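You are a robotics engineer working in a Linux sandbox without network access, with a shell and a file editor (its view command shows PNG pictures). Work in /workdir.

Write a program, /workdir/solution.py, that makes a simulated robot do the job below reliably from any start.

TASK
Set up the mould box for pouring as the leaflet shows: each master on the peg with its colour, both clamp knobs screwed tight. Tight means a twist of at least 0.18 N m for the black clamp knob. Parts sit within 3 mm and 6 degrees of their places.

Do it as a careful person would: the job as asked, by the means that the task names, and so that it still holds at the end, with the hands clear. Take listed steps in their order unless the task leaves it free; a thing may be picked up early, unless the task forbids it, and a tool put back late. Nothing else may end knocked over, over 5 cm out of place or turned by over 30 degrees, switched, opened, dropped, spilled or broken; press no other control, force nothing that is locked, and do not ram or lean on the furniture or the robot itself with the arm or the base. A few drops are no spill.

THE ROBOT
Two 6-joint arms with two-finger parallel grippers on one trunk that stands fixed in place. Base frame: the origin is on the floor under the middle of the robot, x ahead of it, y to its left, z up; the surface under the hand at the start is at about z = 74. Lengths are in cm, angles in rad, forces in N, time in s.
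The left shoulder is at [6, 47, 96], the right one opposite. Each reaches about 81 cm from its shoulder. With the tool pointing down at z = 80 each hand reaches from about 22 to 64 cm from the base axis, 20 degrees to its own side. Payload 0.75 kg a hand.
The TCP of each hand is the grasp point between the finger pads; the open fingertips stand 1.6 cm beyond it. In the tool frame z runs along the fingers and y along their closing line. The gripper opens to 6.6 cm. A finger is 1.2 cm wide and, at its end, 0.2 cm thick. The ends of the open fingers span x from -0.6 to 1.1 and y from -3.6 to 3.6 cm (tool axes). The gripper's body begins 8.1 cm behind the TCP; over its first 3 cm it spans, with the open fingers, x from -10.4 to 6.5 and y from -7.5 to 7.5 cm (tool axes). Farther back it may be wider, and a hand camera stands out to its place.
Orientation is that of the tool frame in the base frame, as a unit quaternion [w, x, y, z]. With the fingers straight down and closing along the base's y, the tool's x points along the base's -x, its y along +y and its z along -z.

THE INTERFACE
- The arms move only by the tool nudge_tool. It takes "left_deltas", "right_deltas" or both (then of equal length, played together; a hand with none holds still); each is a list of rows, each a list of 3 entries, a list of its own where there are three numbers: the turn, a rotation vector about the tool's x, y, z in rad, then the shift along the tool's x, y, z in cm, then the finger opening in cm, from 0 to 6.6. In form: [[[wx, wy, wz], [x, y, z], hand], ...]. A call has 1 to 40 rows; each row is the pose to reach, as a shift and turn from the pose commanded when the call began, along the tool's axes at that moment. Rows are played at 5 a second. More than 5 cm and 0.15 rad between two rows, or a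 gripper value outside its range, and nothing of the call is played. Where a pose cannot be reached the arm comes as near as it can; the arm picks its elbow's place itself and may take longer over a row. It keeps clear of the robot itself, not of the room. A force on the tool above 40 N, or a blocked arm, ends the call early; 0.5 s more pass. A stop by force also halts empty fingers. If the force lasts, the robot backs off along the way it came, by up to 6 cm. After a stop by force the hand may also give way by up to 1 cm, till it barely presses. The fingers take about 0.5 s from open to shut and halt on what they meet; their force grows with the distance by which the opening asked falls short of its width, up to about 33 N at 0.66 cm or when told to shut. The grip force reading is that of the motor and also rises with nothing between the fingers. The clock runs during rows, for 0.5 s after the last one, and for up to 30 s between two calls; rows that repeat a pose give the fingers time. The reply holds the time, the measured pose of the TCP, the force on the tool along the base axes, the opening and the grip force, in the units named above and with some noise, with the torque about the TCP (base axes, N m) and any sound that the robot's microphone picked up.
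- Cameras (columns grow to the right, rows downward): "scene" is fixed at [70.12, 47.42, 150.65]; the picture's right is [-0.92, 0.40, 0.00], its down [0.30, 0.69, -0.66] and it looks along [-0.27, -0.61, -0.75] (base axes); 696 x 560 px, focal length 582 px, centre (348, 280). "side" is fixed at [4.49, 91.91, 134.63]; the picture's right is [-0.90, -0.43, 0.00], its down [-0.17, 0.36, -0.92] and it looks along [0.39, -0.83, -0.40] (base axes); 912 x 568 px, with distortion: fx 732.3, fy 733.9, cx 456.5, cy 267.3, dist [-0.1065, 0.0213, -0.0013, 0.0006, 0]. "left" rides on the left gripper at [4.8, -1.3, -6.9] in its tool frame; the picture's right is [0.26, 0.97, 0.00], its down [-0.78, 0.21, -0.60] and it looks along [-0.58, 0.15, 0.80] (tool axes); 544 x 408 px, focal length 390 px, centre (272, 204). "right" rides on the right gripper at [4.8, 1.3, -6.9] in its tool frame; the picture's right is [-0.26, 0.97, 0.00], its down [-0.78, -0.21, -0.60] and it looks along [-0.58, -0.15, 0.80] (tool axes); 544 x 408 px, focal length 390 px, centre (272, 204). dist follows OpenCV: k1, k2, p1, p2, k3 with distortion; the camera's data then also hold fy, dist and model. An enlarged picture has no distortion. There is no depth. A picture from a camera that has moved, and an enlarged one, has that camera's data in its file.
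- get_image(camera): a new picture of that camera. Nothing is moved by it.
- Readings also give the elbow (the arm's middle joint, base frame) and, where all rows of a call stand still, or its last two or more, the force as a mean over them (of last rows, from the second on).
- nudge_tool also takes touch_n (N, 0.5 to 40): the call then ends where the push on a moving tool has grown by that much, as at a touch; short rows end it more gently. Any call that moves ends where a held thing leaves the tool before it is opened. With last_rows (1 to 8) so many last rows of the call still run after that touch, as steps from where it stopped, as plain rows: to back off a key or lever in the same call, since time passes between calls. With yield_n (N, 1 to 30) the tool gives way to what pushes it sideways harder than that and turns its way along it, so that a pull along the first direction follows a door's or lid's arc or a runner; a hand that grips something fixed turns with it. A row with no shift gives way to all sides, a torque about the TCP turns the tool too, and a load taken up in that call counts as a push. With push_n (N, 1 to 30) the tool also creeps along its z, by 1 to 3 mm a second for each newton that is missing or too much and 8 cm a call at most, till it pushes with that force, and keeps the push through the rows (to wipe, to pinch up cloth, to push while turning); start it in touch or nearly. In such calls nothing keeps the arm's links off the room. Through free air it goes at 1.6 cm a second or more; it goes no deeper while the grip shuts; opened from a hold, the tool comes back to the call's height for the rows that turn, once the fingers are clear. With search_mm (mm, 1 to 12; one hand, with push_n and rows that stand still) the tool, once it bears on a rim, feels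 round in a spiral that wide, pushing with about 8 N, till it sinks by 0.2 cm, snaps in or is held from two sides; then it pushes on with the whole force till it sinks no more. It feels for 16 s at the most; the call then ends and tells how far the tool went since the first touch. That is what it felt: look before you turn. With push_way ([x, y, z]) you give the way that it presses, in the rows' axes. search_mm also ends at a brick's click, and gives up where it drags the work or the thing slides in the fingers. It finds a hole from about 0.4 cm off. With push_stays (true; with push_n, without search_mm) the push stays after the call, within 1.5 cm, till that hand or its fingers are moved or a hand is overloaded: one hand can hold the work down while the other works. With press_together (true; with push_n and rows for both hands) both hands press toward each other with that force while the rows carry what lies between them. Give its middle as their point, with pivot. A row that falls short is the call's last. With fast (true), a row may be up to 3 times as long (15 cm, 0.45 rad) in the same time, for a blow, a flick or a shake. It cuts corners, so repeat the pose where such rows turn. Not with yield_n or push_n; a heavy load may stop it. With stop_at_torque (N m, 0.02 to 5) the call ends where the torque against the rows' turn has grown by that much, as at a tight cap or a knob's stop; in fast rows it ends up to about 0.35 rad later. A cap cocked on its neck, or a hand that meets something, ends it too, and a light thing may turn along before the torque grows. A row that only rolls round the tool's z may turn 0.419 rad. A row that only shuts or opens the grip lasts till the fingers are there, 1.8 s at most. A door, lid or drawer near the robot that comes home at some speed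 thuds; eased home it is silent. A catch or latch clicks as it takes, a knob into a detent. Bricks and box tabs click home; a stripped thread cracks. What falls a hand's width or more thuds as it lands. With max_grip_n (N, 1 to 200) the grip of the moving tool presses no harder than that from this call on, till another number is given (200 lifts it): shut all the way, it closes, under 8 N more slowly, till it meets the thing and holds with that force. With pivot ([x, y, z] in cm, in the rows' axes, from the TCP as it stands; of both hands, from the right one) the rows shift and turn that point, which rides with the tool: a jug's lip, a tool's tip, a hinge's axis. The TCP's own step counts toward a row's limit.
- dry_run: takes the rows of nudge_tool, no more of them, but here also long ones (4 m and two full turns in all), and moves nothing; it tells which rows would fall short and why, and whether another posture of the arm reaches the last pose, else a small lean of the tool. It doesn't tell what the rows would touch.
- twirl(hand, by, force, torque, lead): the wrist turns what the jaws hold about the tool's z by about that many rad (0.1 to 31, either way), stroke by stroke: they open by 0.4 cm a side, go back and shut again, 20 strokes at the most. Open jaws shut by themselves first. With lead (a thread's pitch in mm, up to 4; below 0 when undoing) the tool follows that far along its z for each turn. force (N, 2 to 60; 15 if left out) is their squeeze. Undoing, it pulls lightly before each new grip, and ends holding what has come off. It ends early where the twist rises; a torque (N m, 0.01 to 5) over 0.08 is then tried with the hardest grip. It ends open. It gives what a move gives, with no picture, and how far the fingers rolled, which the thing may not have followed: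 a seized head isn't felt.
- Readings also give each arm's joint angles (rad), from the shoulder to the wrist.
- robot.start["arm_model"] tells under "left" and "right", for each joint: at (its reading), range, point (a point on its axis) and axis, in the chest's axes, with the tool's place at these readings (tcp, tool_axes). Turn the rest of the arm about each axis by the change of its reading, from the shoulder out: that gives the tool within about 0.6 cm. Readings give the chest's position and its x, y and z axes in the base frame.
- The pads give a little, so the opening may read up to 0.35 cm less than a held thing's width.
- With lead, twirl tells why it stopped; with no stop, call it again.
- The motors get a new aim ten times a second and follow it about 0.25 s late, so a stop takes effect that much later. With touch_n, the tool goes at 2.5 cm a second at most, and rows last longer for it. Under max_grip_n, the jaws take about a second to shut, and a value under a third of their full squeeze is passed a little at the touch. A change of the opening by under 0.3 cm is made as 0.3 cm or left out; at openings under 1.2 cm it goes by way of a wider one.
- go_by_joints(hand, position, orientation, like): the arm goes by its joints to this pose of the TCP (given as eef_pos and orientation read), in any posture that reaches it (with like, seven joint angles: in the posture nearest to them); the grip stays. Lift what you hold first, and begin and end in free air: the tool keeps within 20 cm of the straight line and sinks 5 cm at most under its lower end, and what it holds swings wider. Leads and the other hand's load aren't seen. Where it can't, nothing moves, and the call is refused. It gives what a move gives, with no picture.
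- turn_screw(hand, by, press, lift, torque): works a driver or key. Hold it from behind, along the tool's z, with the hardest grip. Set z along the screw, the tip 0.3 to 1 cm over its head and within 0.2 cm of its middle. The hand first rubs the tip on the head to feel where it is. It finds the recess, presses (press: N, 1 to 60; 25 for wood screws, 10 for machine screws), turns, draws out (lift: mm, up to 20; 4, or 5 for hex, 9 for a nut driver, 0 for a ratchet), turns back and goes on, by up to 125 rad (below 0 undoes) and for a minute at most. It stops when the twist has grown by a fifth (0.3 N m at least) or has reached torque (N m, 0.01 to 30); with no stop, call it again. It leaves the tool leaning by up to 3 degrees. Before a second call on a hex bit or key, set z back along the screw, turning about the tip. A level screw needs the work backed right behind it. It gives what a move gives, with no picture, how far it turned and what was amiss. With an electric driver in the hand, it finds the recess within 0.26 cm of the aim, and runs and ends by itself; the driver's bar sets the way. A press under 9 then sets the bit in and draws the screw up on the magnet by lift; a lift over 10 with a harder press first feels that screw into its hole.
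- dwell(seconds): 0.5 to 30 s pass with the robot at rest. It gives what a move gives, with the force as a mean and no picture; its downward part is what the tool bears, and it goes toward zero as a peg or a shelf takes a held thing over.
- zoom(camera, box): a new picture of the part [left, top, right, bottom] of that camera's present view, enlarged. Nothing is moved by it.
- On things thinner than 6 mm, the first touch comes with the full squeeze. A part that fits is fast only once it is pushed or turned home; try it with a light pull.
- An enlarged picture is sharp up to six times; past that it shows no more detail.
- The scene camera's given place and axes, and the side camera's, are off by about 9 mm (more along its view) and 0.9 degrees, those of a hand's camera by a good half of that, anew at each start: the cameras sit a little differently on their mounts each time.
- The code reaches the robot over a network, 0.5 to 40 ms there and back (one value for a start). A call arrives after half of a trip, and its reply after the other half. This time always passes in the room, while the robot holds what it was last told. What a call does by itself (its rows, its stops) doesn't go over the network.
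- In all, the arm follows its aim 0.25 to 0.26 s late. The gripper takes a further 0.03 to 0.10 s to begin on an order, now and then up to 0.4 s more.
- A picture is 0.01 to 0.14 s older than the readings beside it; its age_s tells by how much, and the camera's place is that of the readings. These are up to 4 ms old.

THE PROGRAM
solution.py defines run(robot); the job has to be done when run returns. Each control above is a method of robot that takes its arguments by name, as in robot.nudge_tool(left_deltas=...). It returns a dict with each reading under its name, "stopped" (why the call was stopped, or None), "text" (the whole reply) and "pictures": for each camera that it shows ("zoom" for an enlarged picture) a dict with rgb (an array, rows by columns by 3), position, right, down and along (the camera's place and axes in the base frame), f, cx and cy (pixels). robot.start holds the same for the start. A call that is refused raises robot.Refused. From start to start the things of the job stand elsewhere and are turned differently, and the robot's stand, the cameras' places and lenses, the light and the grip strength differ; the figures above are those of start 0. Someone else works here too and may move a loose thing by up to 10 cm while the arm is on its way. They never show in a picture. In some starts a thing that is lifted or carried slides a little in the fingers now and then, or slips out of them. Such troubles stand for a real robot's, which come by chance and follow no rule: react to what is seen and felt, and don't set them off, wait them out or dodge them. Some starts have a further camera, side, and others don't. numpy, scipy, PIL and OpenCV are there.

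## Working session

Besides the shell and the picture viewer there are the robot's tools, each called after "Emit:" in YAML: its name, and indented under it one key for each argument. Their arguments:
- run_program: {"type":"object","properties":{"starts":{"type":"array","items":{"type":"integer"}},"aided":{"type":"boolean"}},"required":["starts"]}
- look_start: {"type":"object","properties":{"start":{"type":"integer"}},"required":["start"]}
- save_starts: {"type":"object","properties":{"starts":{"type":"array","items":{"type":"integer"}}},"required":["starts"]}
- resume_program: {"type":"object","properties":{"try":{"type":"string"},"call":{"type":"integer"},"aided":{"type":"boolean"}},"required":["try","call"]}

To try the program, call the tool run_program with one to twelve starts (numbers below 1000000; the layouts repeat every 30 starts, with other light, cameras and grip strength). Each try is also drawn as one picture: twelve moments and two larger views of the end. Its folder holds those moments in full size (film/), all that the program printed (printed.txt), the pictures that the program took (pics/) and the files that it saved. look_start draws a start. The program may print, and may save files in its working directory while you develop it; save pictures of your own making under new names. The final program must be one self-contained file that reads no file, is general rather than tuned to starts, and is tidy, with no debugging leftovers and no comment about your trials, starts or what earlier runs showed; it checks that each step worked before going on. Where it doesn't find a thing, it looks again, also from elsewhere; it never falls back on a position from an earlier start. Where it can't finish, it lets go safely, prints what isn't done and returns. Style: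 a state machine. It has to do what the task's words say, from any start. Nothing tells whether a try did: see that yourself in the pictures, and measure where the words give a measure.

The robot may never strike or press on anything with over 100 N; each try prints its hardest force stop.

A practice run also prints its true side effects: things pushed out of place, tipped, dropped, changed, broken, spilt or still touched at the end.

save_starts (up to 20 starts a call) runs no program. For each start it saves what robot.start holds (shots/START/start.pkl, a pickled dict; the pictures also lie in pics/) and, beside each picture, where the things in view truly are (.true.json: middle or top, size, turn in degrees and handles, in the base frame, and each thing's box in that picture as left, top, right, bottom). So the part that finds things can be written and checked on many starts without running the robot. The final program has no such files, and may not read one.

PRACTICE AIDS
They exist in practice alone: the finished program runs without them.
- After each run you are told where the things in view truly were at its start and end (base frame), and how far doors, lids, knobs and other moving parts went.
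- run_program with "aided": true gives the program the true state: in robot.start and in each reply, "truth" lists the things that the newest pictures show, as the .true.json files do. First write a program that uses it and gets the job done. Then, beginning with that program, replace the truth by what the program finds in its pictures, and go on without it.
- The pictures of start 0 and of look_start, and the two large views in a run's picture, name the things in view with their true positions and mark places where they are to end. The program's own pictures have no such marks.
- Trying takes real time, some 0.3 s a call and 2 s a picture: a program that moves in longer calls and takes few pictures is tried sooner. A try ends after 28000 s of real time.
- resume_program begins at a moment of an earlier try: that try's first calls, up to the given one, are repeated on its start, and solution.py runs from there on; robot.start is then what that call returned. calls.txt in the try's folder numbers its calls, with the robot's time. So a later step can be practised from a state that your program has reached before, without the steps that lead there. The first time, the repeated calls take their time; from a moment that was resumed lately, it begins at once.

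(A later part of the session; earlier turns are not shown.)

```bash
cd /workdir/dev && cat p3_vision.py
```

```text
# ---------------------------------------------------------------- pictures

WIDE = (20, 10, 5, 3, 3)


class View:
    """A picture with its camera's pose, and the bodies that ride in front of that camera."""

    def __init__(self, picture, T, fixed):
        self.rgb = np.asarray(picture['rgb'], np.float32)
        self.size = np.array(self.rgb.shape[1::-1])
        self.f = float(picture['f'])
        self.centre = np.array([picture['cx'], picture['cy']]) - 0.5
        self.T, self.fixed = T, fixed

    def project(self, X):
        """Pixels and depths of points."""
        P = (np.atleast_2d(X) - self.T[:3, 3]) @ self.T[:3, :3]
        return self.centre + self.f * P[:, :2] / np.maximum(P[:, 2:], 1e-3), P[:, 2]

    def rays(self, pixels):
        d = (np.atleast_2d(pixels) - self.centre) / self.f
        return np.c_[d, np.ones(len(d))] @ self.T[:3, :3].T

    def on_level(self, pixels, z):
        rays = self.rays(pixels)
        return self.T[:3, 3] + rays * ((z - self.T[2, 3]) / rays[:, 2:])

    def holds(self, pixels, margin=0):
        return ((pixels >= margin) & (pixels <= self.size - 1 - margin)).all(-1)

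    def cast(self, pixels, bodies):
        """Depth and material of the nearest solid at these pixels."""
        rays = self.rays(pixels)
        depth = np.full(len(rays), np.inf)
        material = np.full(len(rays), NOTHING)
        for solids, T in bodies:
            origin, local = apply(inverse(T), self.T[:3, 3]), rays @ T[:3, :3]
            for solid in solids:
                corners, z = self.project(apply(T, solid.points))
                near = np.nonzero(((pixels >= corners.min(0)) & (pixels <= corners.max(0))).all(1) | (z.min() < 0.1))[0]
                if len(near):
                    t = solid.distance(origin, local[near])
                    first = t < depth[near]
                    depth[near[first]], material[near[first]] = t[first], solid.material
        return depth, material

    def hidden(self):
        """Mask of the pixels that the hands cover."""
        coarse = np.mgrid[0:self.size[1]:4, 0:self.size[0]:4][::-1].transpose(1, 2, 0)
        covered = self.cast(coarse.reshape(-1, 2) + 1.5, self.fixed)[1].reshape(coarse.shape[:2]) != NOTHING
        return cv2.resize(cv2.dilate(covered.astype(np.uint8), np.ones((3, 3))), tuple(self.size)) > 0

    def logs(self):
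        """The smoothed picture in log R, G, B, undefined behind the hands."""
        return np.where(self.hidden[..., None], np.float32('nan'), np.log(cv2.GaussianBlur(self.rgb, (0, 0), 1.2) + 12))

    def coloured(self, material):
        """Mask of the pixels that have a material's colour."""
        red, yellow = self.logs[..., 0] - self.logs[..., 1], self.logs[..., 1] - self.logs[..., 2]
        if material in ('grey', 'black'):
            light = np.nan_to_num(self.logs.mean(2))
            dark = cv2.morphologyEx(light, cv2.MORPH_CLOSE, np.ones((int(self.f / 6),) * 2)) - light
            return (np.abs(red) < 0.16) & (np.abs(yellow) < 0.2) & (dark > 0.25)
        return {'red': (red > 0.5) & (yellow < 0.42), 'orange': (red > 0.4) & (yellow > 0.42),
                'yellow': (red < 0.35) & (yellow > 0.5), 'green': (red < -0.2) & (yellow > 0.08),
                'blue': (red < -0.12) & (yellow < -0.12)}[material]

    def sample(self, pixels):
        pixels = pixels.astype(np.float32)
        return cv2.remap(self.rgb, pixels[..., 0], pixels[..., 1], cv2.INTER_LINEAR, borderMode=cv2.BORDER_REPLICATE)


class Outline:
    """Points on the visible outline of a body in one view, each with the contrast expected across it."""

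    def __init__(self, view, solids, T, others=(), spacing=4.0, margin=4):
        self.view = view
        eye = apply(inverse(T), view.T[:3, 3])
        rows = [np.zeros((0, 11))]
        for solid in solids:
            if solid.weight > 0:
                rows.append(self.rim(solid, T, eye, spacing))
        rows = np.vstack(rows)
        X = apply(T, rows[:, :3])
        pixel, depth = view.project(X)
        along = unit(view.project(X + 0.01 * rows[:, 3:6] @ T[:3, :3].T)[0] - pixel)
        normal = along[:, ::-1] * [1, -1]
        outward = view.project(X + 0.01 * rows[:, 6:9] @ T[:3, :3].T)[0] - pixel
        normal *= np.sign((normal * outward).sum(1))[:, None]
        keep = view.holds(pixel, margin) & (depth > 1)
        rows, pixel, normal, depth = rows[keep], pixel[keep], normal[keep], depth[keep]
        scene = [(solids, T), *others, *view.fixed]
        probes = np.vstack([pixel - 0.3 * normal, pixel - 2.5 * normal, pixel + 0.7 * normal, pixel + 3 * normal])
        far, seen = (a.reshape(4, -1) for a in view.cast(probes, scene))
        own = rows[:, 9].astype(int)
        keep = (seen[0] == own) & (seen[1] == own) & (seen[2] != own) & (seen[3] == seen[2]) & (far[2] > depth - 0.25)
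        keep &= seen[2] != MATERIALS.index('finger')
        keep &= (seen[2] != MATERIALS.index('steel')) | (own < MATERIALS.index('black'))
        self.points, self.weight = rows[keep, :3], rows[keep, 10]
        self.pixel, self.normal = pixel[keep], normal[keep]
        own, beyond = own[keep], seen[2][keep]
        self.mix = np.where((own < beyond)[:, None, None], MIX[own], -MIX[np.minimum(beyond, NOTHING - 1)])

    def rim(self, solid, T, eye, spacing):
        """Evenly spread points of a solid's silhouette: place, tangent, outward way, material, weight."""
        first, second = solid.sides
        edge = (first[:, :3] @ eye + first[:, 3] > 0) != (second[:, :3] @ eye + second[:, 3] > 0)
        a, b = solid.ends[0][edge], solid.ends[1][edge]
        ends = [self.view.project(apply(T, e))[0] for e in (a, b)]
        length = np.minimum(np.linalg.norm(ends[0] - ends[1], axis=1), 1500) + 1e-6
        total = np.cumsum(length)
        at = np.arange(spacing / 2, length.sum(), spacing)
        i = np.searchsorted(total, at)
        share = ((total[i] - at) / length[i])[:, None]
        outward = unit(first[edge, :3] + second[edge, :3])
        return np.c_[a[i] * share + b[i] * (1 - share), unit(b - a)[i], outward[i],
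                     np.full(len(i), solid.material), np.full(len(i), solid.weight)]

    def search(self, reach):
        """Finds, across the outline, the edges in the picture that have the expected contrast."""
        steps = np.arange(-reach - 4, reach + 5)
        line = self.pixel[:, None] + steps[None, :, None] * self.normal[:, None]
        side = (self.normal[:, ::-1] * [1, -1])[:, None]
        colour = sum(self.view.sample(line + k * side) for k in (-1, 0, 1)) / 3
        smooth = (colour[:, :-2] + 2 * colour[:, 1:-1] + colour[:, 2:]) / 4
        slope = np.linalg.norm(smooth[:, 2:] - smooth[:, :-2], axis=2)
        slope /= 2 + 0.12 * np.minimum(smooth[:, 1:-1].mean(2), 100)
        tone = np.log(colour + 12) @ self.mix
        drop = (tone[:, 1:-7] + tone[:, 2:-6] - tone[:, 6:-2] - tone[:, 7:-1]).max(2) / 2
        before, here, after = slope[:, 1:-3], slope[:, 2:-2], slope[:, 3:-1]
        peak = (here > before) & (here >= after) & self.view.holds(line[:, 4:-4], 2)
        self.strength = np.clip((drop - 0.15) / 0.6, 0, 1) * np.minimum(here, 1) * peak
        self.edges = steps[4:-4] + 0.5 * (before - after) / np.minimum(before - 2 * here + after, -1e-6) * peak

    def follow(self, T):
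        """For the body at T: how far each point has moved outward, and the slope of that by the pose."""
        X = apply(T, self.points)
        pixel, depth = self.view.project(X)
        aside = (self.normal * (pixel - self.view.centre)).sum(1)
        slope = (np.c_[self.view.f * self.normal, -aside] / depth[:, None]) @ self.view.T[:3, :3].T
        return ((pixel - self.pixel) * self.normal).sum(1), np.c_[slope, np.cross(X - T[:3, 3], slope)]

    def match(self, T, scale):
        """For the body at T: the gap to the likeliest edge, how much it counts, and its slope by the pose."""
        shift, slope = self.follow(T)
        gaps = self.edges - shift[:, None]
        merit = self.strength / (1 + (gaps / scale) ** 2) ** 2
        best = np.arange(len(gaps)), merit.argmax(1)
        return gaps[best], merit[best], slope


def scales(reach):
    """The shrinking gaps, in pixels, within which an edge counts while a fit settles."""
    return np.geomspace(reach * 0.8, max(reach / 4, 1.2), 7)


class Fit:
    """Pose of a body that best explains its outline in a view, given a guess and that guess's spread."""

    def __init__(self, view, solids, guess, spread, others=(), reaches=WIDE, start=None):
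        prior = np.diag(1 / np.square(spread)) if np.ndim(spread) == 1 else np.linalg.inv(spread)
        self.view, self.T = view, guess if start is None else start
        self.information, self.support, self.count = prior, 0.0, 0
        self.points, self.hits = np.zeros((0, 3)), np.zeros(0, bool)
        for reach in reaches:
            outline = Outline(view, solids, self.T, others)
            if not len(outline.points):
                return
            outline.search(reach)
            for scale in scales(reach):
                gap, merit, slope = outline.match(self.T, scale)
                weighted = slope.T * merit * outline.weight / scale ** 2
                self.information = weighted @ slope + prior
                self.T = moved(self.T, np.linalg.solve(self.information, weighted @ gap - prior @ offset(self.T, guess)))
        self.points, self.hits = outline.points, (np.abs(gap) < 1.5) & (merit > 0.08)
        self.count, self.support = len(gap), float(self.hits @ outline.weight / outline.weight.sum())


def best_of(fits):
    return max(fits, key=lambda fit: fit.support, default=None)


def tempered(view, T, information):
    """The factor by which a view's information on a pose shrinks because its errors are not all independent."""
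    ray = T[:3, 3] - view.T[:3, 3]
    noise = np.diag(np.square([0.02, 0.02, 0.02, 0.004, 0.004, 0.004]))
    noise[:3, :3] += 0.012 ** 2 * np.outer(ray, ray)
    return np.linalg.inv(np.eye(6) / 0.15 + information @ noise)


class PairFit:
    """Pose of a part from a near and a far view at once, given a guess and that guess's spread.

    The far view may be off against the near one by a motion about the part, slip, whose covariance is doubt.
    """

    LINKS = np.eye(6, 12), np.c_[np.eye(6), np.eye(6)]

    def __init__(self, views, solids, guess, spread, doubt, others):
        self.guess, self.prior, self.x = guess, np.linalg.inv(block_diag(spread, doubt)), np.zeros(12)
        for reach in WIDE:
            outlines = [Outline(view, solids, moved(guess, link @ self.x), others) for view, link in zip(views, self.LINKS)]
            self.terms = [(outline, link) for outline, link in zip(outlines, self.LINKS) if len(outline.points) >= 8]
            for outline, _ in self.terms:
                outline.search(reach)
            for scale in scales(reach):
                self.step(scale)
        self.step(scale, temper=True)
        self.T, self.slip = moved(guess, self.x[:6]), self.x[6:]
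        self.support, self.least = np.mean(self.supports or 0.0), min(self.supports, default=0.0)

    def step(self, scale, temper=False):
        information, pull, self.supports = self.prior.copy(), -self.prior @ self.x, []
        for outline, link in self.terms:
            T = moved(self.guess, link @ self.x)
            gap, merit, slope = outline.match(T, scale)
            weighted = slope.T * merit * outline.weight / scale ** 2
            if temper:
                weighted = tempered(outline.view, T, weighted @ slope) @ weighted
            information += link.T @ weighted @ slope @ link
            pull += link.T @ weighted @ gap
            self.supports.append(np.mean((np.abs(gap) < 1.8) & (merit > 0.04)))
        self.x += np.linalg.solve(information, pull)


def promise(view, solids, T, others):
    """The information on a body's pose that a view can be expected to give."""
    outline = Outline(view, solids, T, others)
    slope = outline.follow(T)[1] / 1.6
    information = slope.T * outline.weight @ slope
    return tempered(view, T, information) @ information


def sweep(view, solids, guess, radius, yaws=(0.0,), count=3, least=-1.0):
    """The best few poses on a level grid round the guess, by the contrast along the outline."""
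    bare = copy.copy(view)
    bare.fixed = []
    pixel_size = max(view.project(guess[:3, 3])[1][0], 5) / view.f
    step = max(4 * pixel_size, radius / 25)
    gap = step / pixel_size
    axis = np.arange(-int(radius / step) - 1, int(radius / step) + 2) * step
    grid = np.array([(x, y, 0) for x in axis for y in axis if np.hypot(x, y) <= radius + step])
    found = []
    for yaw in yaws:
        T = moved(guess, np.array([0, 0, 0, 0, 0, yaw]))
        outline = Outline(bare, solids, T, margin=-2000)
        pick = np.arange(0, len(outline.points), len(outline.points) // 150 + 1)
        if len(pick) < 8:
            continue
        X = apply(T, outline.points[pick])[None] + grid[:, None]
        pixels = view.project(X.reshape(-1, 3))[0].reshape(len(grid), -1, 2)
        inner, outer = (cv2.remap(view.logs, (pixels + k * outline.normal[pick]).astype(np.float32), None, cv2.INTER_NEAREST,
                                  borderValue=(np.nan,) * 3) for k in (-gap, gap))
        drop = np.clip(np.einsum('gpc,pcm->gpm', inner - outer, outline.mix[pick]).max(2) / 0.7, -0.5, 1)
        score = np.nan_to_num(drop, nan=0.15) @ outline.weight[pick] / outline.weight[pick].sum()
        found += [(score[i], yaw, grid[i], shifted(T, grid[i])) for i in np.argsort(-score)[:60]]
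    best = []
    for entry in sorted(found, key=lambda e: -e[0]):
        if len(best) < count and entry[0] > least and all(norm(entry[2] - b[2]) > 3 * step or abs(entry[1] - b[1]) > 0.3 for b in best):
            best.append(entry)
    return [entry[3] for entry in best]


def seeds(view, material, spacing, known):
    """Points over the table where the picture shows a material's colour that the known bodies don't explain."""
    room = cv2.distanceTransform(view.coloured(material).astype(np.uint8), cv2.DIST_L2, 3)
    same = [MATERIALS.index(m) for m in (('grey', 'black', 'steel', 'finger') if material in ('grey', 'black') else (material,))]
    while room.max() > 1.9:
        pixel = np.array(np.unravel_index(room.argmax(), room.shape)[::-1], float)
        point = view.on_level(pixel, TABLE + 1.8)[0]
        distance = view.project(point)[1][0]
        scale = view.f / np.clip(distance, 10, 80)
        thick = room.max() > scale * (0.15 if spacing > 3 else 0.35)
        fresh = view.cast(pixel[None], known)[1][0] not in same
        cv2.circle(room, (int(pixel[0]), int(pixel[1])), int(scale * (spacing if fresh else 1)), 0, -1)
        if thick and fresh and 5 < distance < 70 and 18.5 < point[0] < 71 and abs(point[1]) < 70:
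            yield point


def filling(view, solids, T, others):
    """Which share of a body is in plain view, and which share of that has the body's colour."""
    corners = view.project(apply(T, np.vstack([s.points for s in solids])))[0]
    pixels = np.stack(np.meshgrid(*np.linspace(corners.min(0), corners.max(0), 24).T), -1).reshape(-1, 2)
    depth = view.cast(pixels, [(solids, T)])[0]
    plain = np.isfinite(depth) & view.holds(pixels) & (view.cast(pixels, [*others, *view.fixed])[0] > depth)
    x, y = pixels[plain].round().astype(int).T
    coloured = view.coloured(MATERIALS[solids[0].material])[y, x]
    return plain.sum() / max(np.isfinite(depth).sum(), 1), coloured.sum() / max(len(x), 1)
```

```bash
cd /workdir/dev && cat p4_arm.py p5_grasp.py p5b_find.py
```

```text
# ---------------------------------------------------------------- arms

class Chain:
    """Kinematics of one arm's six joints."""

    MOVING = [0, 1, 3, 4, 5, 6]
    HAND, SPAN = 20.0, 59.4

    def __init__(self, model, chest):
        self.rest = np.array(model['at'])[self.MOVING]
        self.low, self.high = np.array(model['range'])[self.MOVING].T
        self.points = apply(chest, np.array(model['point'])[self.MOVING])
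        self.axes = unit(np.array(model['axis'])[self.MOVING]) @ chest[:3, :3].T
        self.tool = chest @ pose(model['tcp'], Rotation.from_matrix(np.array(model['tool_axes']).T).as_matrix())
        self.shoulder = self.points[1]
        self.sense = np.sign(self.axes[5] @ self.tool[:3, 2])

    def forward(self, q):
        """The tool's pose and its Jacobian."""
        T, points, axes = np.eye(4), [], []
        for point, axis, angle in zip(self.points, self.axes, q - self.rest):
            points.append(apply(T, point))
            axes.append(T[:3, :3] @ axis)
            R = turn(axis * angle)
            T = T @ pose(point - R @ point, R)
        T = T @ self.tool
        return T, np.c_[np.cross(axes, T[:3, 3] - points), axes].T

    def near(self, T, q):
        """Joint angles for a pose, by Newton's method from q."""
        for _ in range(20):
            X, J = self.forward(q)
            step = np.linalg.solve(J, offset(T, X))
            q = q + step * min(1, 0.5 / (np.abs(step).max() + 1e-12))
            if np.abs(step).max() < 1e-5:
                break
        return q

    def stretch(self, T):
        """Distance from the shoulder to the wrist."""
        return norm(T[:3, 3] - self.HAND * T[:3, 2] - self.shoulder)

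    def strain(self, T):
        """A cost that grows as the arm nears its full stretch."""
        return max(self.stretch(T) - 56, 0) ** 2 / 6

    def solve(self, T):
        """Joint angles for a pose with the elbow up and the wrist bent down, or None if it is out of reach."""
        if not 24 < self.stretch(T) < self.SPAN:
            return None
        way = T[:3, 3] - self.HAND * T[:3, 2] - self.shoulder
        home = self.points[4] - self.shoulder
        waist = wrap(np.arctan2(way[1], way[0]) - np.arctan2(home[1], home[0])) * np.sign(self.axes[0, 2])
        q = np.array([self.rest[0] + waist, 0.6, 1.2, 0.0, 1.3, 0.0])
        X, J = self.forward(q)
        roll = J[3:, 5]
        q[5] = np.arctan2(np.cross(X[:3, 1], T[:3, 1]) @ roll, X[:3, 1] @ T[:3, 1])
        q = self.near(T, q)
        q[5] = wrap(q[5])
        fits = np.abs(offset(T, self.forward(q)[0])).max() < 1e-3 and q[4] > 0.25 and abs(q[3]) < 1.4
        return q if fits and (q > self.low + 0.05).all() and (q < self.high - 0.05).all() else None


class Setback(Exception):
    """A move or a look that did not go as planned."""


class Arm:
    """Moves one arm, making up for the friction in its joints, and takes its pictures."""

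    SLACK = np.array([0.16, 0.75, 0.36, 0.22, 0.3, 0.22]) * DEG

    def __init__(self, robot, side):
        self.robot, self.side, self.sign = robot, side, 1 if side == 'left' else -1
        chest = pose(robot.start['chest position'], np.array(robot.start['chest axes']).T)
        self.chain = Chain(robot.start['arm_model'][side], chest)
        self.frame = self.focal = None
        self.mount = nominal_mount(side)
        self.zero = np.zeros(6)
        self.lag = np.zeros(6)
        self.skew = np.zeros(3)
        self.opening = 6.6
        self.read(robot.start)

    def read(self, reply):
        w, x, y, z = reply[self.side + '_orientation']
        T = pose(reply[self.side + '_eef_pos'], Rotation.from_quat([x, y, z, w]).as_matrix())
        self.q = self.chain.near(T, np.array(reply[self.side + '_joint angles'])[Chain.MOVING])
        self.width = reply[self.side + '_gripper_width']
        self.stopped = reply.get('stopped')
        self.blocked = 'as far as the arm can' in reply.get('text', '')
        self.reply = reply

    @property
    def T(self):
        """Where the tool truly is."""
        return self.chain.forward(self.q + self.zero)[0]

    def joints(self, T):
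        q = self.chain.solve(T)
        if q is None:
            raise Setback('a pose is out of reach')
        return q - self.zero

    def within(self, T):
        """The pose, drawn toward the shoulder as far as needed to be in reach."""
        for _ in range(60):
            if self.chain.stretch(T) < Chain.SPAN - 0.05:
                break
            T = shifted(T, 0.3 * unit((self.chain.shoulder - T[:3, 3]) * [1, 1, 0]))
        return T

    def aimed(self, point, T, distance):
        """The tool, turned like T, where its camera sees a point that far off between the open fingers."""
        eye = self.mount[:3, 3]
        return shifted(T, point - apply(T, eye + distance * unit([-4.8, -eye[1], 9.5])))

    def play(self, aims, opening=None, pressing=False, **options):
        """Commands these joint angles, one row each. lag is how far the command leads the joints."""
        self.opening = self.opening if opening is None else float(np.clip(opening, 0, 6.6))
        aims = list(self.spaced([self.q + self.lag, *aims]))
        for first in range(0, len(aims), 40):
            part = aims[first:first + 40]
            origin = inverse(self.chain.forward(self.q + self.lag)[0])
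            steps = [origin @ self.chain.forward(aim)[0] for aim in part]
            rows = [[rotvec(S[:3, :3]).tolist(), S[:3, 3].tolist(), self.opening] for S in steps]
            self.read(self.robot.nudge_tool(**{self.side + '_deltas': rows}, **options))
            self.lag = part[-1] - self.q
            if self.stopped:
                self.lag = np.zeros(6)
                if 'torque' in self.stopped:
                    return
                raise Setback(self.stopped)
            if self.blocked or not pressing:
                self.lag = np.clip(self.lag, -1.2 * self.SLACK, 1.2 * self.SLACK)

    def spaced(self, aims):
        """All but the first of these joint angles, with more in between where a step is too long for a row."""
        for a, b in zip(aims, aims[1:]):
            d = offset(self.chain.forward(b)[0], self.chain.forward(a)[0])
            count = int(max(norm(d[:3]) / 4.6, norm(d[3:]) / 0.14)) + 1
            yield from np.linspace(a, b, count + 1)[1:]

    def follow(self, path, opening=None, **options):
        """Goes through these joint angles, each command leading by the joint's slack."""
        aims, last, lag = [], self.q, self.lag
        for q in path:
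            way = np.clip((q - last) / (0.3 * self.SLACK), -1, 1)
            lag = np.clip(lag + np.abs(way) * (np.sign(way) * 0.9 * self.SLACK - lag), -self.SLACK, self.SLACK)
            aims.append(q + lag)
            last = q
        self.play(aims, opening, **options)

    def line(self, *poses, speed=3.0):
        """Joint angles along straight lines through these poses; speed is in cm a row."""
        path, q, T = [], self.q + self.zero, self.T
        for goal in poses:
            if self.chain.stretch(goal) > Chain.SPAN + 0.7:
                raise Setback('a pose is out of reach')
            d = offset(goal, T)
            count = int(max(norm(d[:3]) / speed, norm(d[3:]) / (0.035 * speed))) + 1
            for k in range(1, count + 1):
                q = self.chain.near(moved(T, d * k / count), q)
                path.append(q - self.zero)
            T = goal
        return path

    def move(self, *poses, speed=3.0, opening=None, **options):
        self.follow(self.line(*poses, speed=speed), opening, **options)

    def swing(self, T, opening=None, speed=3.6):
        """Goes to a pose by the joints, starting and ending gently."""
        way = self.joints(T) - self.q
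        poses = [self.chain.forward(self.q + way * s)[0] for s in np.linspace(0, 1, 13)]
        steps = np.array([offset(a, b) for a, b in zip(poses, poses[1:])])
        count = int(12 * max(np.linalg.norm(steps[:, :3], axis=1).max() / speed,
                             np.linalg.norm(steps[:, 3:], axis=1).max() / 0.125)) + 1
        pace = np.r_[0.5, np.ones(count), 0.6, 0.25] if count > 2 else np.ones(count)
        self.follow([self.q + way * s for s in np.cumsum(pace) / pace.sum()], opening)
        if norm(offset(T, self.T)[:3]) > 3:
            raise Setback('the arm fell short')

    def settle(self, T, tolerance=0.12, tries=4):
        for _ in range(tries):
            d = offset(T, self.T)
            if norm(d[:3]) < tolerance and norm(d[3:]) < 0.7 * DEG:
                return
            self.move(T)

    def grip(self, opening, **options):
        self.play([self.q + self.lag], opening, pressing=True, **options)

    def drag(self, T):
        """Draws a gripped thing over the table to a pose of the tool."""
        aim, tolerance = T, np.clip(0.3 * norm(offset(T, self.T)[:2]), 0.5, 1.2)
        for _ in range(3):
            self.move(aim, speed=1.2, pressing=True)
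            short = offset(T, self.T) * [1, 1, 0, 0, 0, 1]
            note('dragged', po(self.T, T), self.reply[self.side + '_force'])  #D
            if norm(short[:2]) < tolerance and abs(short[5]) < 0.08:
                break
            aim = moved(aim, 0.6 * np.clip(short, [-3, -3, 0, 0, 0, -0.2], [3, 3, 0, 0, 0, 0.2]))
        self.slacken()

    def slacken(self):
        """Takes back the command to where the joints are, so that the hand stays put when it lets go."""
        self.play([self.q + self.lag / 2, self.q])

    def trim(self, held, goal, play, half, tries=14):
        """Lines a held part up, so that lowering the shoulder alone takes it to its goal within the given play.

        The turn about the upright counts by what it shifts at the distance half from the part's middle.
        """
        weight = np.zeros((4, 6))
        weight[:2, :3] = goal[:3, :2].T / np.array(play)[:, None]
        weight[2, 2], weight[3, 5] = 1000, half / play[1]
        for attempt in range(tries):
            X, J = self.chain.forward(self.q + self.zero)
            part = X @ held
            J[:3] += np.cross(J[3:].T, part[:3, 3] - X[:3, 3]).T
            J, error = weight @ J, weight @ offset(goal, part)
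            left = error - J[:, 1] * error[2] / J[2, 1]
            if np.hypot(left[0], abs(left[1]) + abs(left[3])) < 0.6:
                break
            # The waist moves smoothly and the wrist in jerks, so the wrist is used only where needed.
            for joints in ([0, 1], [0, 1, 4], [0, 1, 5], [0, 1, 4, 5]):
                need = np.zeros(6)
                need[joints] = np.linalg.lstsq(J[:, joints], error, rcond=None)[0]
                left = error - J @ need
                if np.hypot(left[0], abs(left[1]) + abs(left[3])) < 0.45:
                    break
            need[1] = 0
            way = np.sign(need)
            lead = np.maximum(way * self.lag + np.minimum(np.abs(need), 0.12 * DEG), np.abs(need) + 0.7 * self.SLACK)
            self.play([self.q + np.where(np.abs(need) > 0.015 * DEG, way * lead, 0.5 * self.lag)], pressing=True)
        note('trim', attempt, left)  #D

    def lower(self, depth, rows=3):
        """Lowers the tool by the shoulder alone; the other joints stay stuck."""
        lever = self.chain.forward(self.q)[1][2, 1]
        way = np.array([0, -np.sign(lever), 0, 0, 0, 0])
        lag = np.where(way != 0, way * np.maximum(way * self.lag, self.SLACK), 0.3 * self.lag)
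        self.play([self.q + lag + way * depth / abs(lever) * k / rows for k in range(1, rows + 1)], pressing=True)

    def roll(self, angle):
        """Turns the tool about its own axis; the other joints stay stuck."""
        count = int(abs(angle) / 0.41) + 1
        rows = [[[0, 0, angle * k / count], [0, 0, 0], self.opening] for k in range(1, count + 1)]
        aim = self.q + self.lag + np.array([0, 0, 0, 0, 0, self.chain.sense * angle])
        self.read(self.robot.nudge_tool(**{self.side + '_deltas': rows}))
        self.lag = np.zeros(6) if self.stopped or self.blocked else aim - self.q
        if self.stopped:
            raise Setback(self.stopped)

    @property
    def rolled(self):
        """How far the tool is turned clockwise from the middle of its range."""
        return self.chain.sense * self.q[5]

    @property
    def twist(self):
        """The torque that resists a clockwise turn of the tool."""
        return -float(np.dot(self.reply[self.side + '_ft_torque'], self.chain.forward(self.q)[0][:3, 2]))

    @property
    def bearing(self):
        """The upward force on the tool."""
        return self.reply[self.side + '_force'][2]

    def look(self, point=None, zoom=1.0):
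        """A picture of the hand's camera, enlarged round a point if one is given."""
        if point is None:
            picture = self.robot.get_image(camera=self.side)['pictures'][self.side]
        else:
            size = self.frame
            P = apply(inverse(self.T @ self.mount), point)
            middle = np.clip(size / 2 + self.focal * P[:2] / P[2], size / zoom / 2, size - size / zoom / 2)
            box = np.r_[middle - size / zoom / 2, middle + size / zoom / 2]
            picture = self.robot.zoom(camera=self.side, box=box.tolist())['pictures']['zoom']
        return View(picture, self.T @ self.mount, [(finger_solids(self.width), self.T)])

    def preview(self, T, opening):
        """What the camera would frame with the tool at T."""
        blank = dict(rgb=np.zeros((*self.frame[::-1], 3)), f=self.focal, cx=self.frame[0] / 2, cy=self.frame[1] / 2)
        return View(blank, T @ self.mount, [(finger_solids(opening), T)])

    def find_mount(self):
        """Finds where the camera sits on the hand, from the outline of the open fingers; tells whether that fits well."""
        view = self.look()
        self.frame, self.focal = view.size, view.f
        view.T, view.fixed = nominal_mount(self.side), []
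        task, T = (view, finger_solids(self.width), np.eye(4), [0.5, 0.5, 0.6, 0.006, 0.006, 0.006]), np.eye(4)

        def tips(fit):
            hits = fit.hits[fit.points[:, 2] > 1.3]
            return hits.sum() / max(len(hits), 20)

        for step, reaches in ((0.7, (30, 14, 6, 3)), (0.35, (14, 6, 3))):
            starts = [shifted(T, d) for d in itertools.product((-step, 0, step), repeat=3)]
            best = max((Fit(*task, (), reaches, start) for start in starts), key=lambda fit: fit.support + 0.3 * tips(fit))
            T = best.T
        self.mount = inverse(T) @ view.T
        note('mount', self.side, offset(T, np.eye(4)), best.support, tips(best))  #D
        return best.support > 0.88 and tips(best) > 0.8


class Calibration:
    """Kalman filter for the zero errors of both arms' joints and the base's place (x, y, yaw)."""

    SLOTS = {'left': slice(0, 6), 'right': slice(6, 12)}

    def __init__(self, arms):
        self.arms = arms
        self.x, self.P = np.zeros(15), np.eye(15)
        for side, arm in arms.items():
            # The errors turn the hand by degrees but shift its fingertips by millimetres only.
            reach = arm.chain.forward(np.array([arm.chain.rest[0], 0.6, 1.2, 0.0, 1.3, 0.0]))[1][:3] / 0.6
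            spread = np.diag(1 / (np.array([2, 1, 1.5, 4, 3, 3]) * DEG) ** 2)
            self.P[self.SLOTS[side], self.SLOTS[side]] = np.linalg.inv(spread + reach.T @ reach)

    def forget_base(self):
        self.P[12:], self.P[:, 12:] = 0, 0
        self.P[12:, 12:] = np.eye(3)

    def learn(self, arm, fit):
        """Takes in a sight of the base from where the arm stands, and returns the base's pose."""
        seen = inverse(arm.T) @ fit.T
        if self.P[12, 12] > 0.9:
            self.x[12:] = *fit.T[:2, 3], yaw_of(fit.T)

        def miss(x):
            return offset(arm.chain.forward(arm.q + x[self.SLOTS[arm.side]])[0] @ seen, flat(x[12], x[13], PLATE, x[14]))

        r = miss(self.x)
        H = np.array([(miss(self.x + 1e-4 * e) - r) / 1e-4 for e in np.eye(15)]).T
        noise = 25 * np.linalg.inv(fit.information) + np.diag(np.r_[0.05, 0.05, 0.05, 0.002, 0.002, 0.002] ** 2)
        S = H @ self.P @ H.T + noise
        note('learn', arm.side, r * [1, 1, 1, 57, 57, 57], 'chi', r @ np.linalg.solve(S, r))  #D
        gain = self.P @ H.T @ np.linalg.inv(S)
        self.x -= gain @ r
        self.P -= gain @ H @ self.P
        for side, each in self.arms.items():
            each.zero = self.x[self.SLOTS[side]].copy()
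        return flat(self.x[12], self.x[13], PLATE, self.x[14])




# ---------------------------------------------------------------- parts and grasps

DOWN = pose(R=np.diag([-1.0, 1.0, -1.0]))
TIP = np.array([0.35, 0.0, 1.6])
ROUND = np.arange(24) * 15 * DEG

Kind = collections.namedtuple('Kind', 'width grip entry half play drop turns')
Kind.__doc__ = """width, grip: opening and squeeze of the fingers on the part; entry: its rise above the seat where it
meets its guide; half: how far from its middle the guides are; play: how far off it still enters, along and across; drop: how far it may slide home by itself;
turns: the turns about the upright that leave it the same."""

KINDS = {
    'grey master': Kind(2.35, 200, PEG_TOP, 0, (0.12, 0.12), 0, ROUND),
    'yellow master': Kind(2.25, 200, PEG_TOP, 0, (0.12, 0.12), 0, ROUND),
    'red master': Kind(2.28, 200, PEG_TOP, 0, (0.12, 0.12), 0, ROUND),
    'long wall': Kind(0.5, 200, POST_TOP, 5.3, (0.11, 0.075), 2.0, (0, np.pi)),
    'short wall': Kind(0.5, 200, POST_TOP, 3.1, (0.11, 0.075), 2.0, (0, np.pi)),
    'cross': Kind(5.0, 200, ROD_TOP - WALL_TOP, ROD_X, (0.09, 0.09), 0, (0, np.pi)),
    'knob': Kind(2.9, 200, ROD_TOP - CROSS_TOP, 0, (0.1, 0.1), 0, ROUND),
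    'cup': Kind(4.2, 200, 1.17, 0, (0.12, 0.12), 0, ROUND),
}

# The leaflet's steps: which part goes where in the base's frame.
STEPS = [
    ('grey master', flat(-PEG_X, 0, 0)), ('yellow master', flat(PEG_X, 0, 0)), ('red master', flat(0, 0, 0)),
    ('long wall', flat(0, LONG_SLOT, 0)), ('long wall', flat(0, -LONG_SLOT, 0)),
    ('short wall', flat(SHORT_SLOT, 0, 0, np.pi / 2)), ('short wall', flat(-SHORT_SLOT, 0, 0, np.pi / 2)),
    ('cross', flat(0, 0, WALL_TOP)),
    ('knob', flat(ROD_X, 0, CROSS_TOP)), ('knob', flat(-ROD_X, 0, CROSS_TOP)),
    ('cup', flat(0, 0, CROSS_TOP - 1.17)),
]
CROSS_STEP = 7


def tool(p=(0, 0, 0), yaw=0.0, pitch=0.0, roll=0.0, deeper=0.0):
    """The tool with its fingertips at p, or that much deeper along the fingers."""
    lean = pose(R=turn([roll, 0, 0]) @ turn([0, -pitch, 0]))
    return flat(*p, yaw) @ lean @ DOWN @ pose(deeper * UP - TIP)


def back(T, distance):
    return T @ pose(-distance * UP)


def fits_grip(kind, width):
    """Whether shut fingers that read this opening have such a part between them."""
    return width > 0.12 and abs(width + 0.1 - KINDS[kind].width) < 0.5


def gape(kind, leaning):
    """How wide to open the fingers for a part that is to be leaned so."""
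    return KINDS[kind].width + 1.6 + 8 * abs(leaning[1, 2])


def hand(T, opening):
    return finger_solids(round(min(opening, 6.6), 1)) + HAND_BODY, T


def lowest(bodies):
    return min((solid.points @ T[2, :3]).min() + T[2, 3] for solids, T in bodies for solid in solids)


@functools.lru_cache(maxsize=None)
def grasps(kind):
    """Ways to hold a part: (cost, the tool's pose in the part's frame)."""
    if 'master' in kind:
        height = 1.4 if 'yellow' in kind else 0.95
        return [(abs(pitch) / 10, tool((0, 0, height), yaw, pitch * DEG, deeper=0.35))
                for yaw in ROUND for pitch in (0, 12, -12, 25, -25)]
    if 'wall' in kind:
        return [(abs(pitch) / 12 + abs(x) / (2.5 if 'long' in kind else 1) + (2.2 - depth), tool((x, 0, WALL_TOP - depth), yaw, pitch * DEG))
                for yaw in (0, np.pi) for pitch in (0, 12, -12, 24, -24) for x in (0, 1.3, -1.3) for depth in (2.2, 1.5)]
    if kind == 'cross':
        # In two opposite inner corners, so that it hangs in balance.
        return [(abs(pitch) / 8, tool((0, 0, 0.78), yaw * DEG, pitch * DEG, deeper=1.05))
                for yaw in (41.4, -41.4, 138.6, -138.6) for pitch in (0, 6, -6, 12, -12, 18, -18, 25, -25)]
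    if kind == 'knob':
        return [(0, tool((0, 0, 0.35), yaw + np.pi / 2)) for yaw in ROUND[::4]]
    return [(abs(pitch) / 10, tool((0, 0, 3.0), yaw, pitch * DEG, deeper=0.7)) for yaw in ROUND for pitch in (0, 12, -12, 25, -25)]


# ---------------------------------------------------------------- finding things

LOOK_ALIKE = {'grey master': 'knob', 'knob': 'grey master'}
BEYOND = block('blue', (-0.5, 0.5), (-0.25, 0.25), (1, WALL_TOP))
TRAY_SPOTS = [(56, -27), (56, -43), (56, -12), (56, 12), (56, 27), (56, 40)]
SPOTS = [(56, -9), (56, 9), (56, 27), (56, -27), (56, -45), (56, 45), (38, -18), (38, 18), (36, 0), (36, -38), (36, 38),
         (24, -16), (24, 16), (45, -58), (45, 58)]


def middle(kind):
    return np.array([0, 0, max(s.high[2] for s in SHAPES[kind]) / 2])


def spread_of(kind, T, shift, rise, tilt, spin, leaning=0.05):
    """Covariance of a part's pose; a round part has no spin to find, and a standing wall may lean."""
    axis = np.outer(T[:3, 2], T[:3, 2])
    spin = spin if KINDS[kind].half or kind == 'knob' else 1e-3
    P = np.diag(np.square([shift, shift, rise, 0, 0, 0]))
    P[3:, 3:] = tilt ** 2 * (np.eye(3) - axis) + spin ** 2 * axis
    if 'wall' in kind:
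        P[3:, 3:] += leaning ** 2 * np.outer(T[:3, 0], T[:3, 0])
    return P


def convincing(fit, kind, others):
    """Whether a fit shows such a part and no shadow or look-alike: by its outline, its colour and its ends."""
    solids, view = SHAPES[kind], fit.view
    if fit.support < 0.65 or fit.count < 15:
        return False
    ends = [fit.hits[side * fit.points[:, 0] > solids[0].high[0] - 0.05] for side in (-1, 1) if KINDS[kind].half]
    beyond = [filling(view, [BEYOND], fit.T @ pose((side * (solids[0].high[0] + 1), 0, 0)), [(solids, fit.T), *others])[1]
              for side in (-1, 1) if 'wall' in kind]
    colour = filling(view, solids, fit.T, others)[1]
    note('  convincing', kind, pr(fit.T)[[0, 1, 2, 5]], fit.support, fit.count, filling(view, solids, fit.T, ())[0], colour, [(len(h), int(h.sum())) for h in ends], np.array(beyond))  #D
    return colour > 0.2 and all(len(hits) < 4 or hits.mean() > 0.4 for hits in ends) and max(beyond, default=0) < 0.7


def search(view, kind, point, radius, others):
    """The best fit of a part that stands in full view near a point, or None if none is convincing."""
    solids, fits = SHAPES[kind], []
    guess = flat(*point[:2], TRAY + 0.9 * (kind == 'cross'))
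    period = np.pi if KINDS[kind].half else np.pi / 3 if kind == 'knob' else 0.1
    for start in sweep(view, solids, guess, radius, np.arange(0, period - 0.01, np.pi / 18), 2, 0.3):
        fit = Fit(view, solids, start, spread_of(kind, start, 1, 0.5, 0.02, 0.2), others, (12, 6, 3, 3))
        if (fit.support > (0.85 if kind in LOOK_ALIKE else 0.68) and convincing(fit, kind, others)
                and filling(view, solids, fit.T, ())[0] > (0.85 if kind == 'cross' else 0.98)
                and clearance([(solids, fit.T)], others) > -0.4):
            fits.append(fit)
    return best_of(fits)


def search_base(view, solids, point, others=()):
    """The best fit of the base anywhere near a point, or None."""
    spread = [1, 1, 1, 0.03, 0.03, 0.1]
    starts = sweep(view, solids, flat(*point[:2], PLATE), 13, np.arange(24) * np.pi / 24, 4)
    best = max((Fit(view, solids, T, spread, others) for T in starts), key=lambda f: f.support * min(f.count, 150), default=None)
    if best is None:
        return None
    # Only the pegs' colours tell one end from the other.
    ends = view.project(apply(best.T, [(x + np.cos(a), np.sin(a), 0.1) for x in (PEG_X, -PEG_X) for a in ROUND]))[0]
    x, y = np.clip(ends.round().astype(int), 0, view.size - 1).T
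    yellow = view.coloured('yellow')[y, x].reshape(2, -1).mean(1)
    note('  search base', pr(best.T), best.support, best.count, yellow)  #D
    if abs(yellow[0] - yellow[1]) < 0.15:
        return None
    best = Fit(view, solids, best.T @ flat(0, 0, 0, np.pi * (yellow[1] > yellow[0])), spread, others)
    return best if best.support > 0.7 and best.count > 100 else None
```

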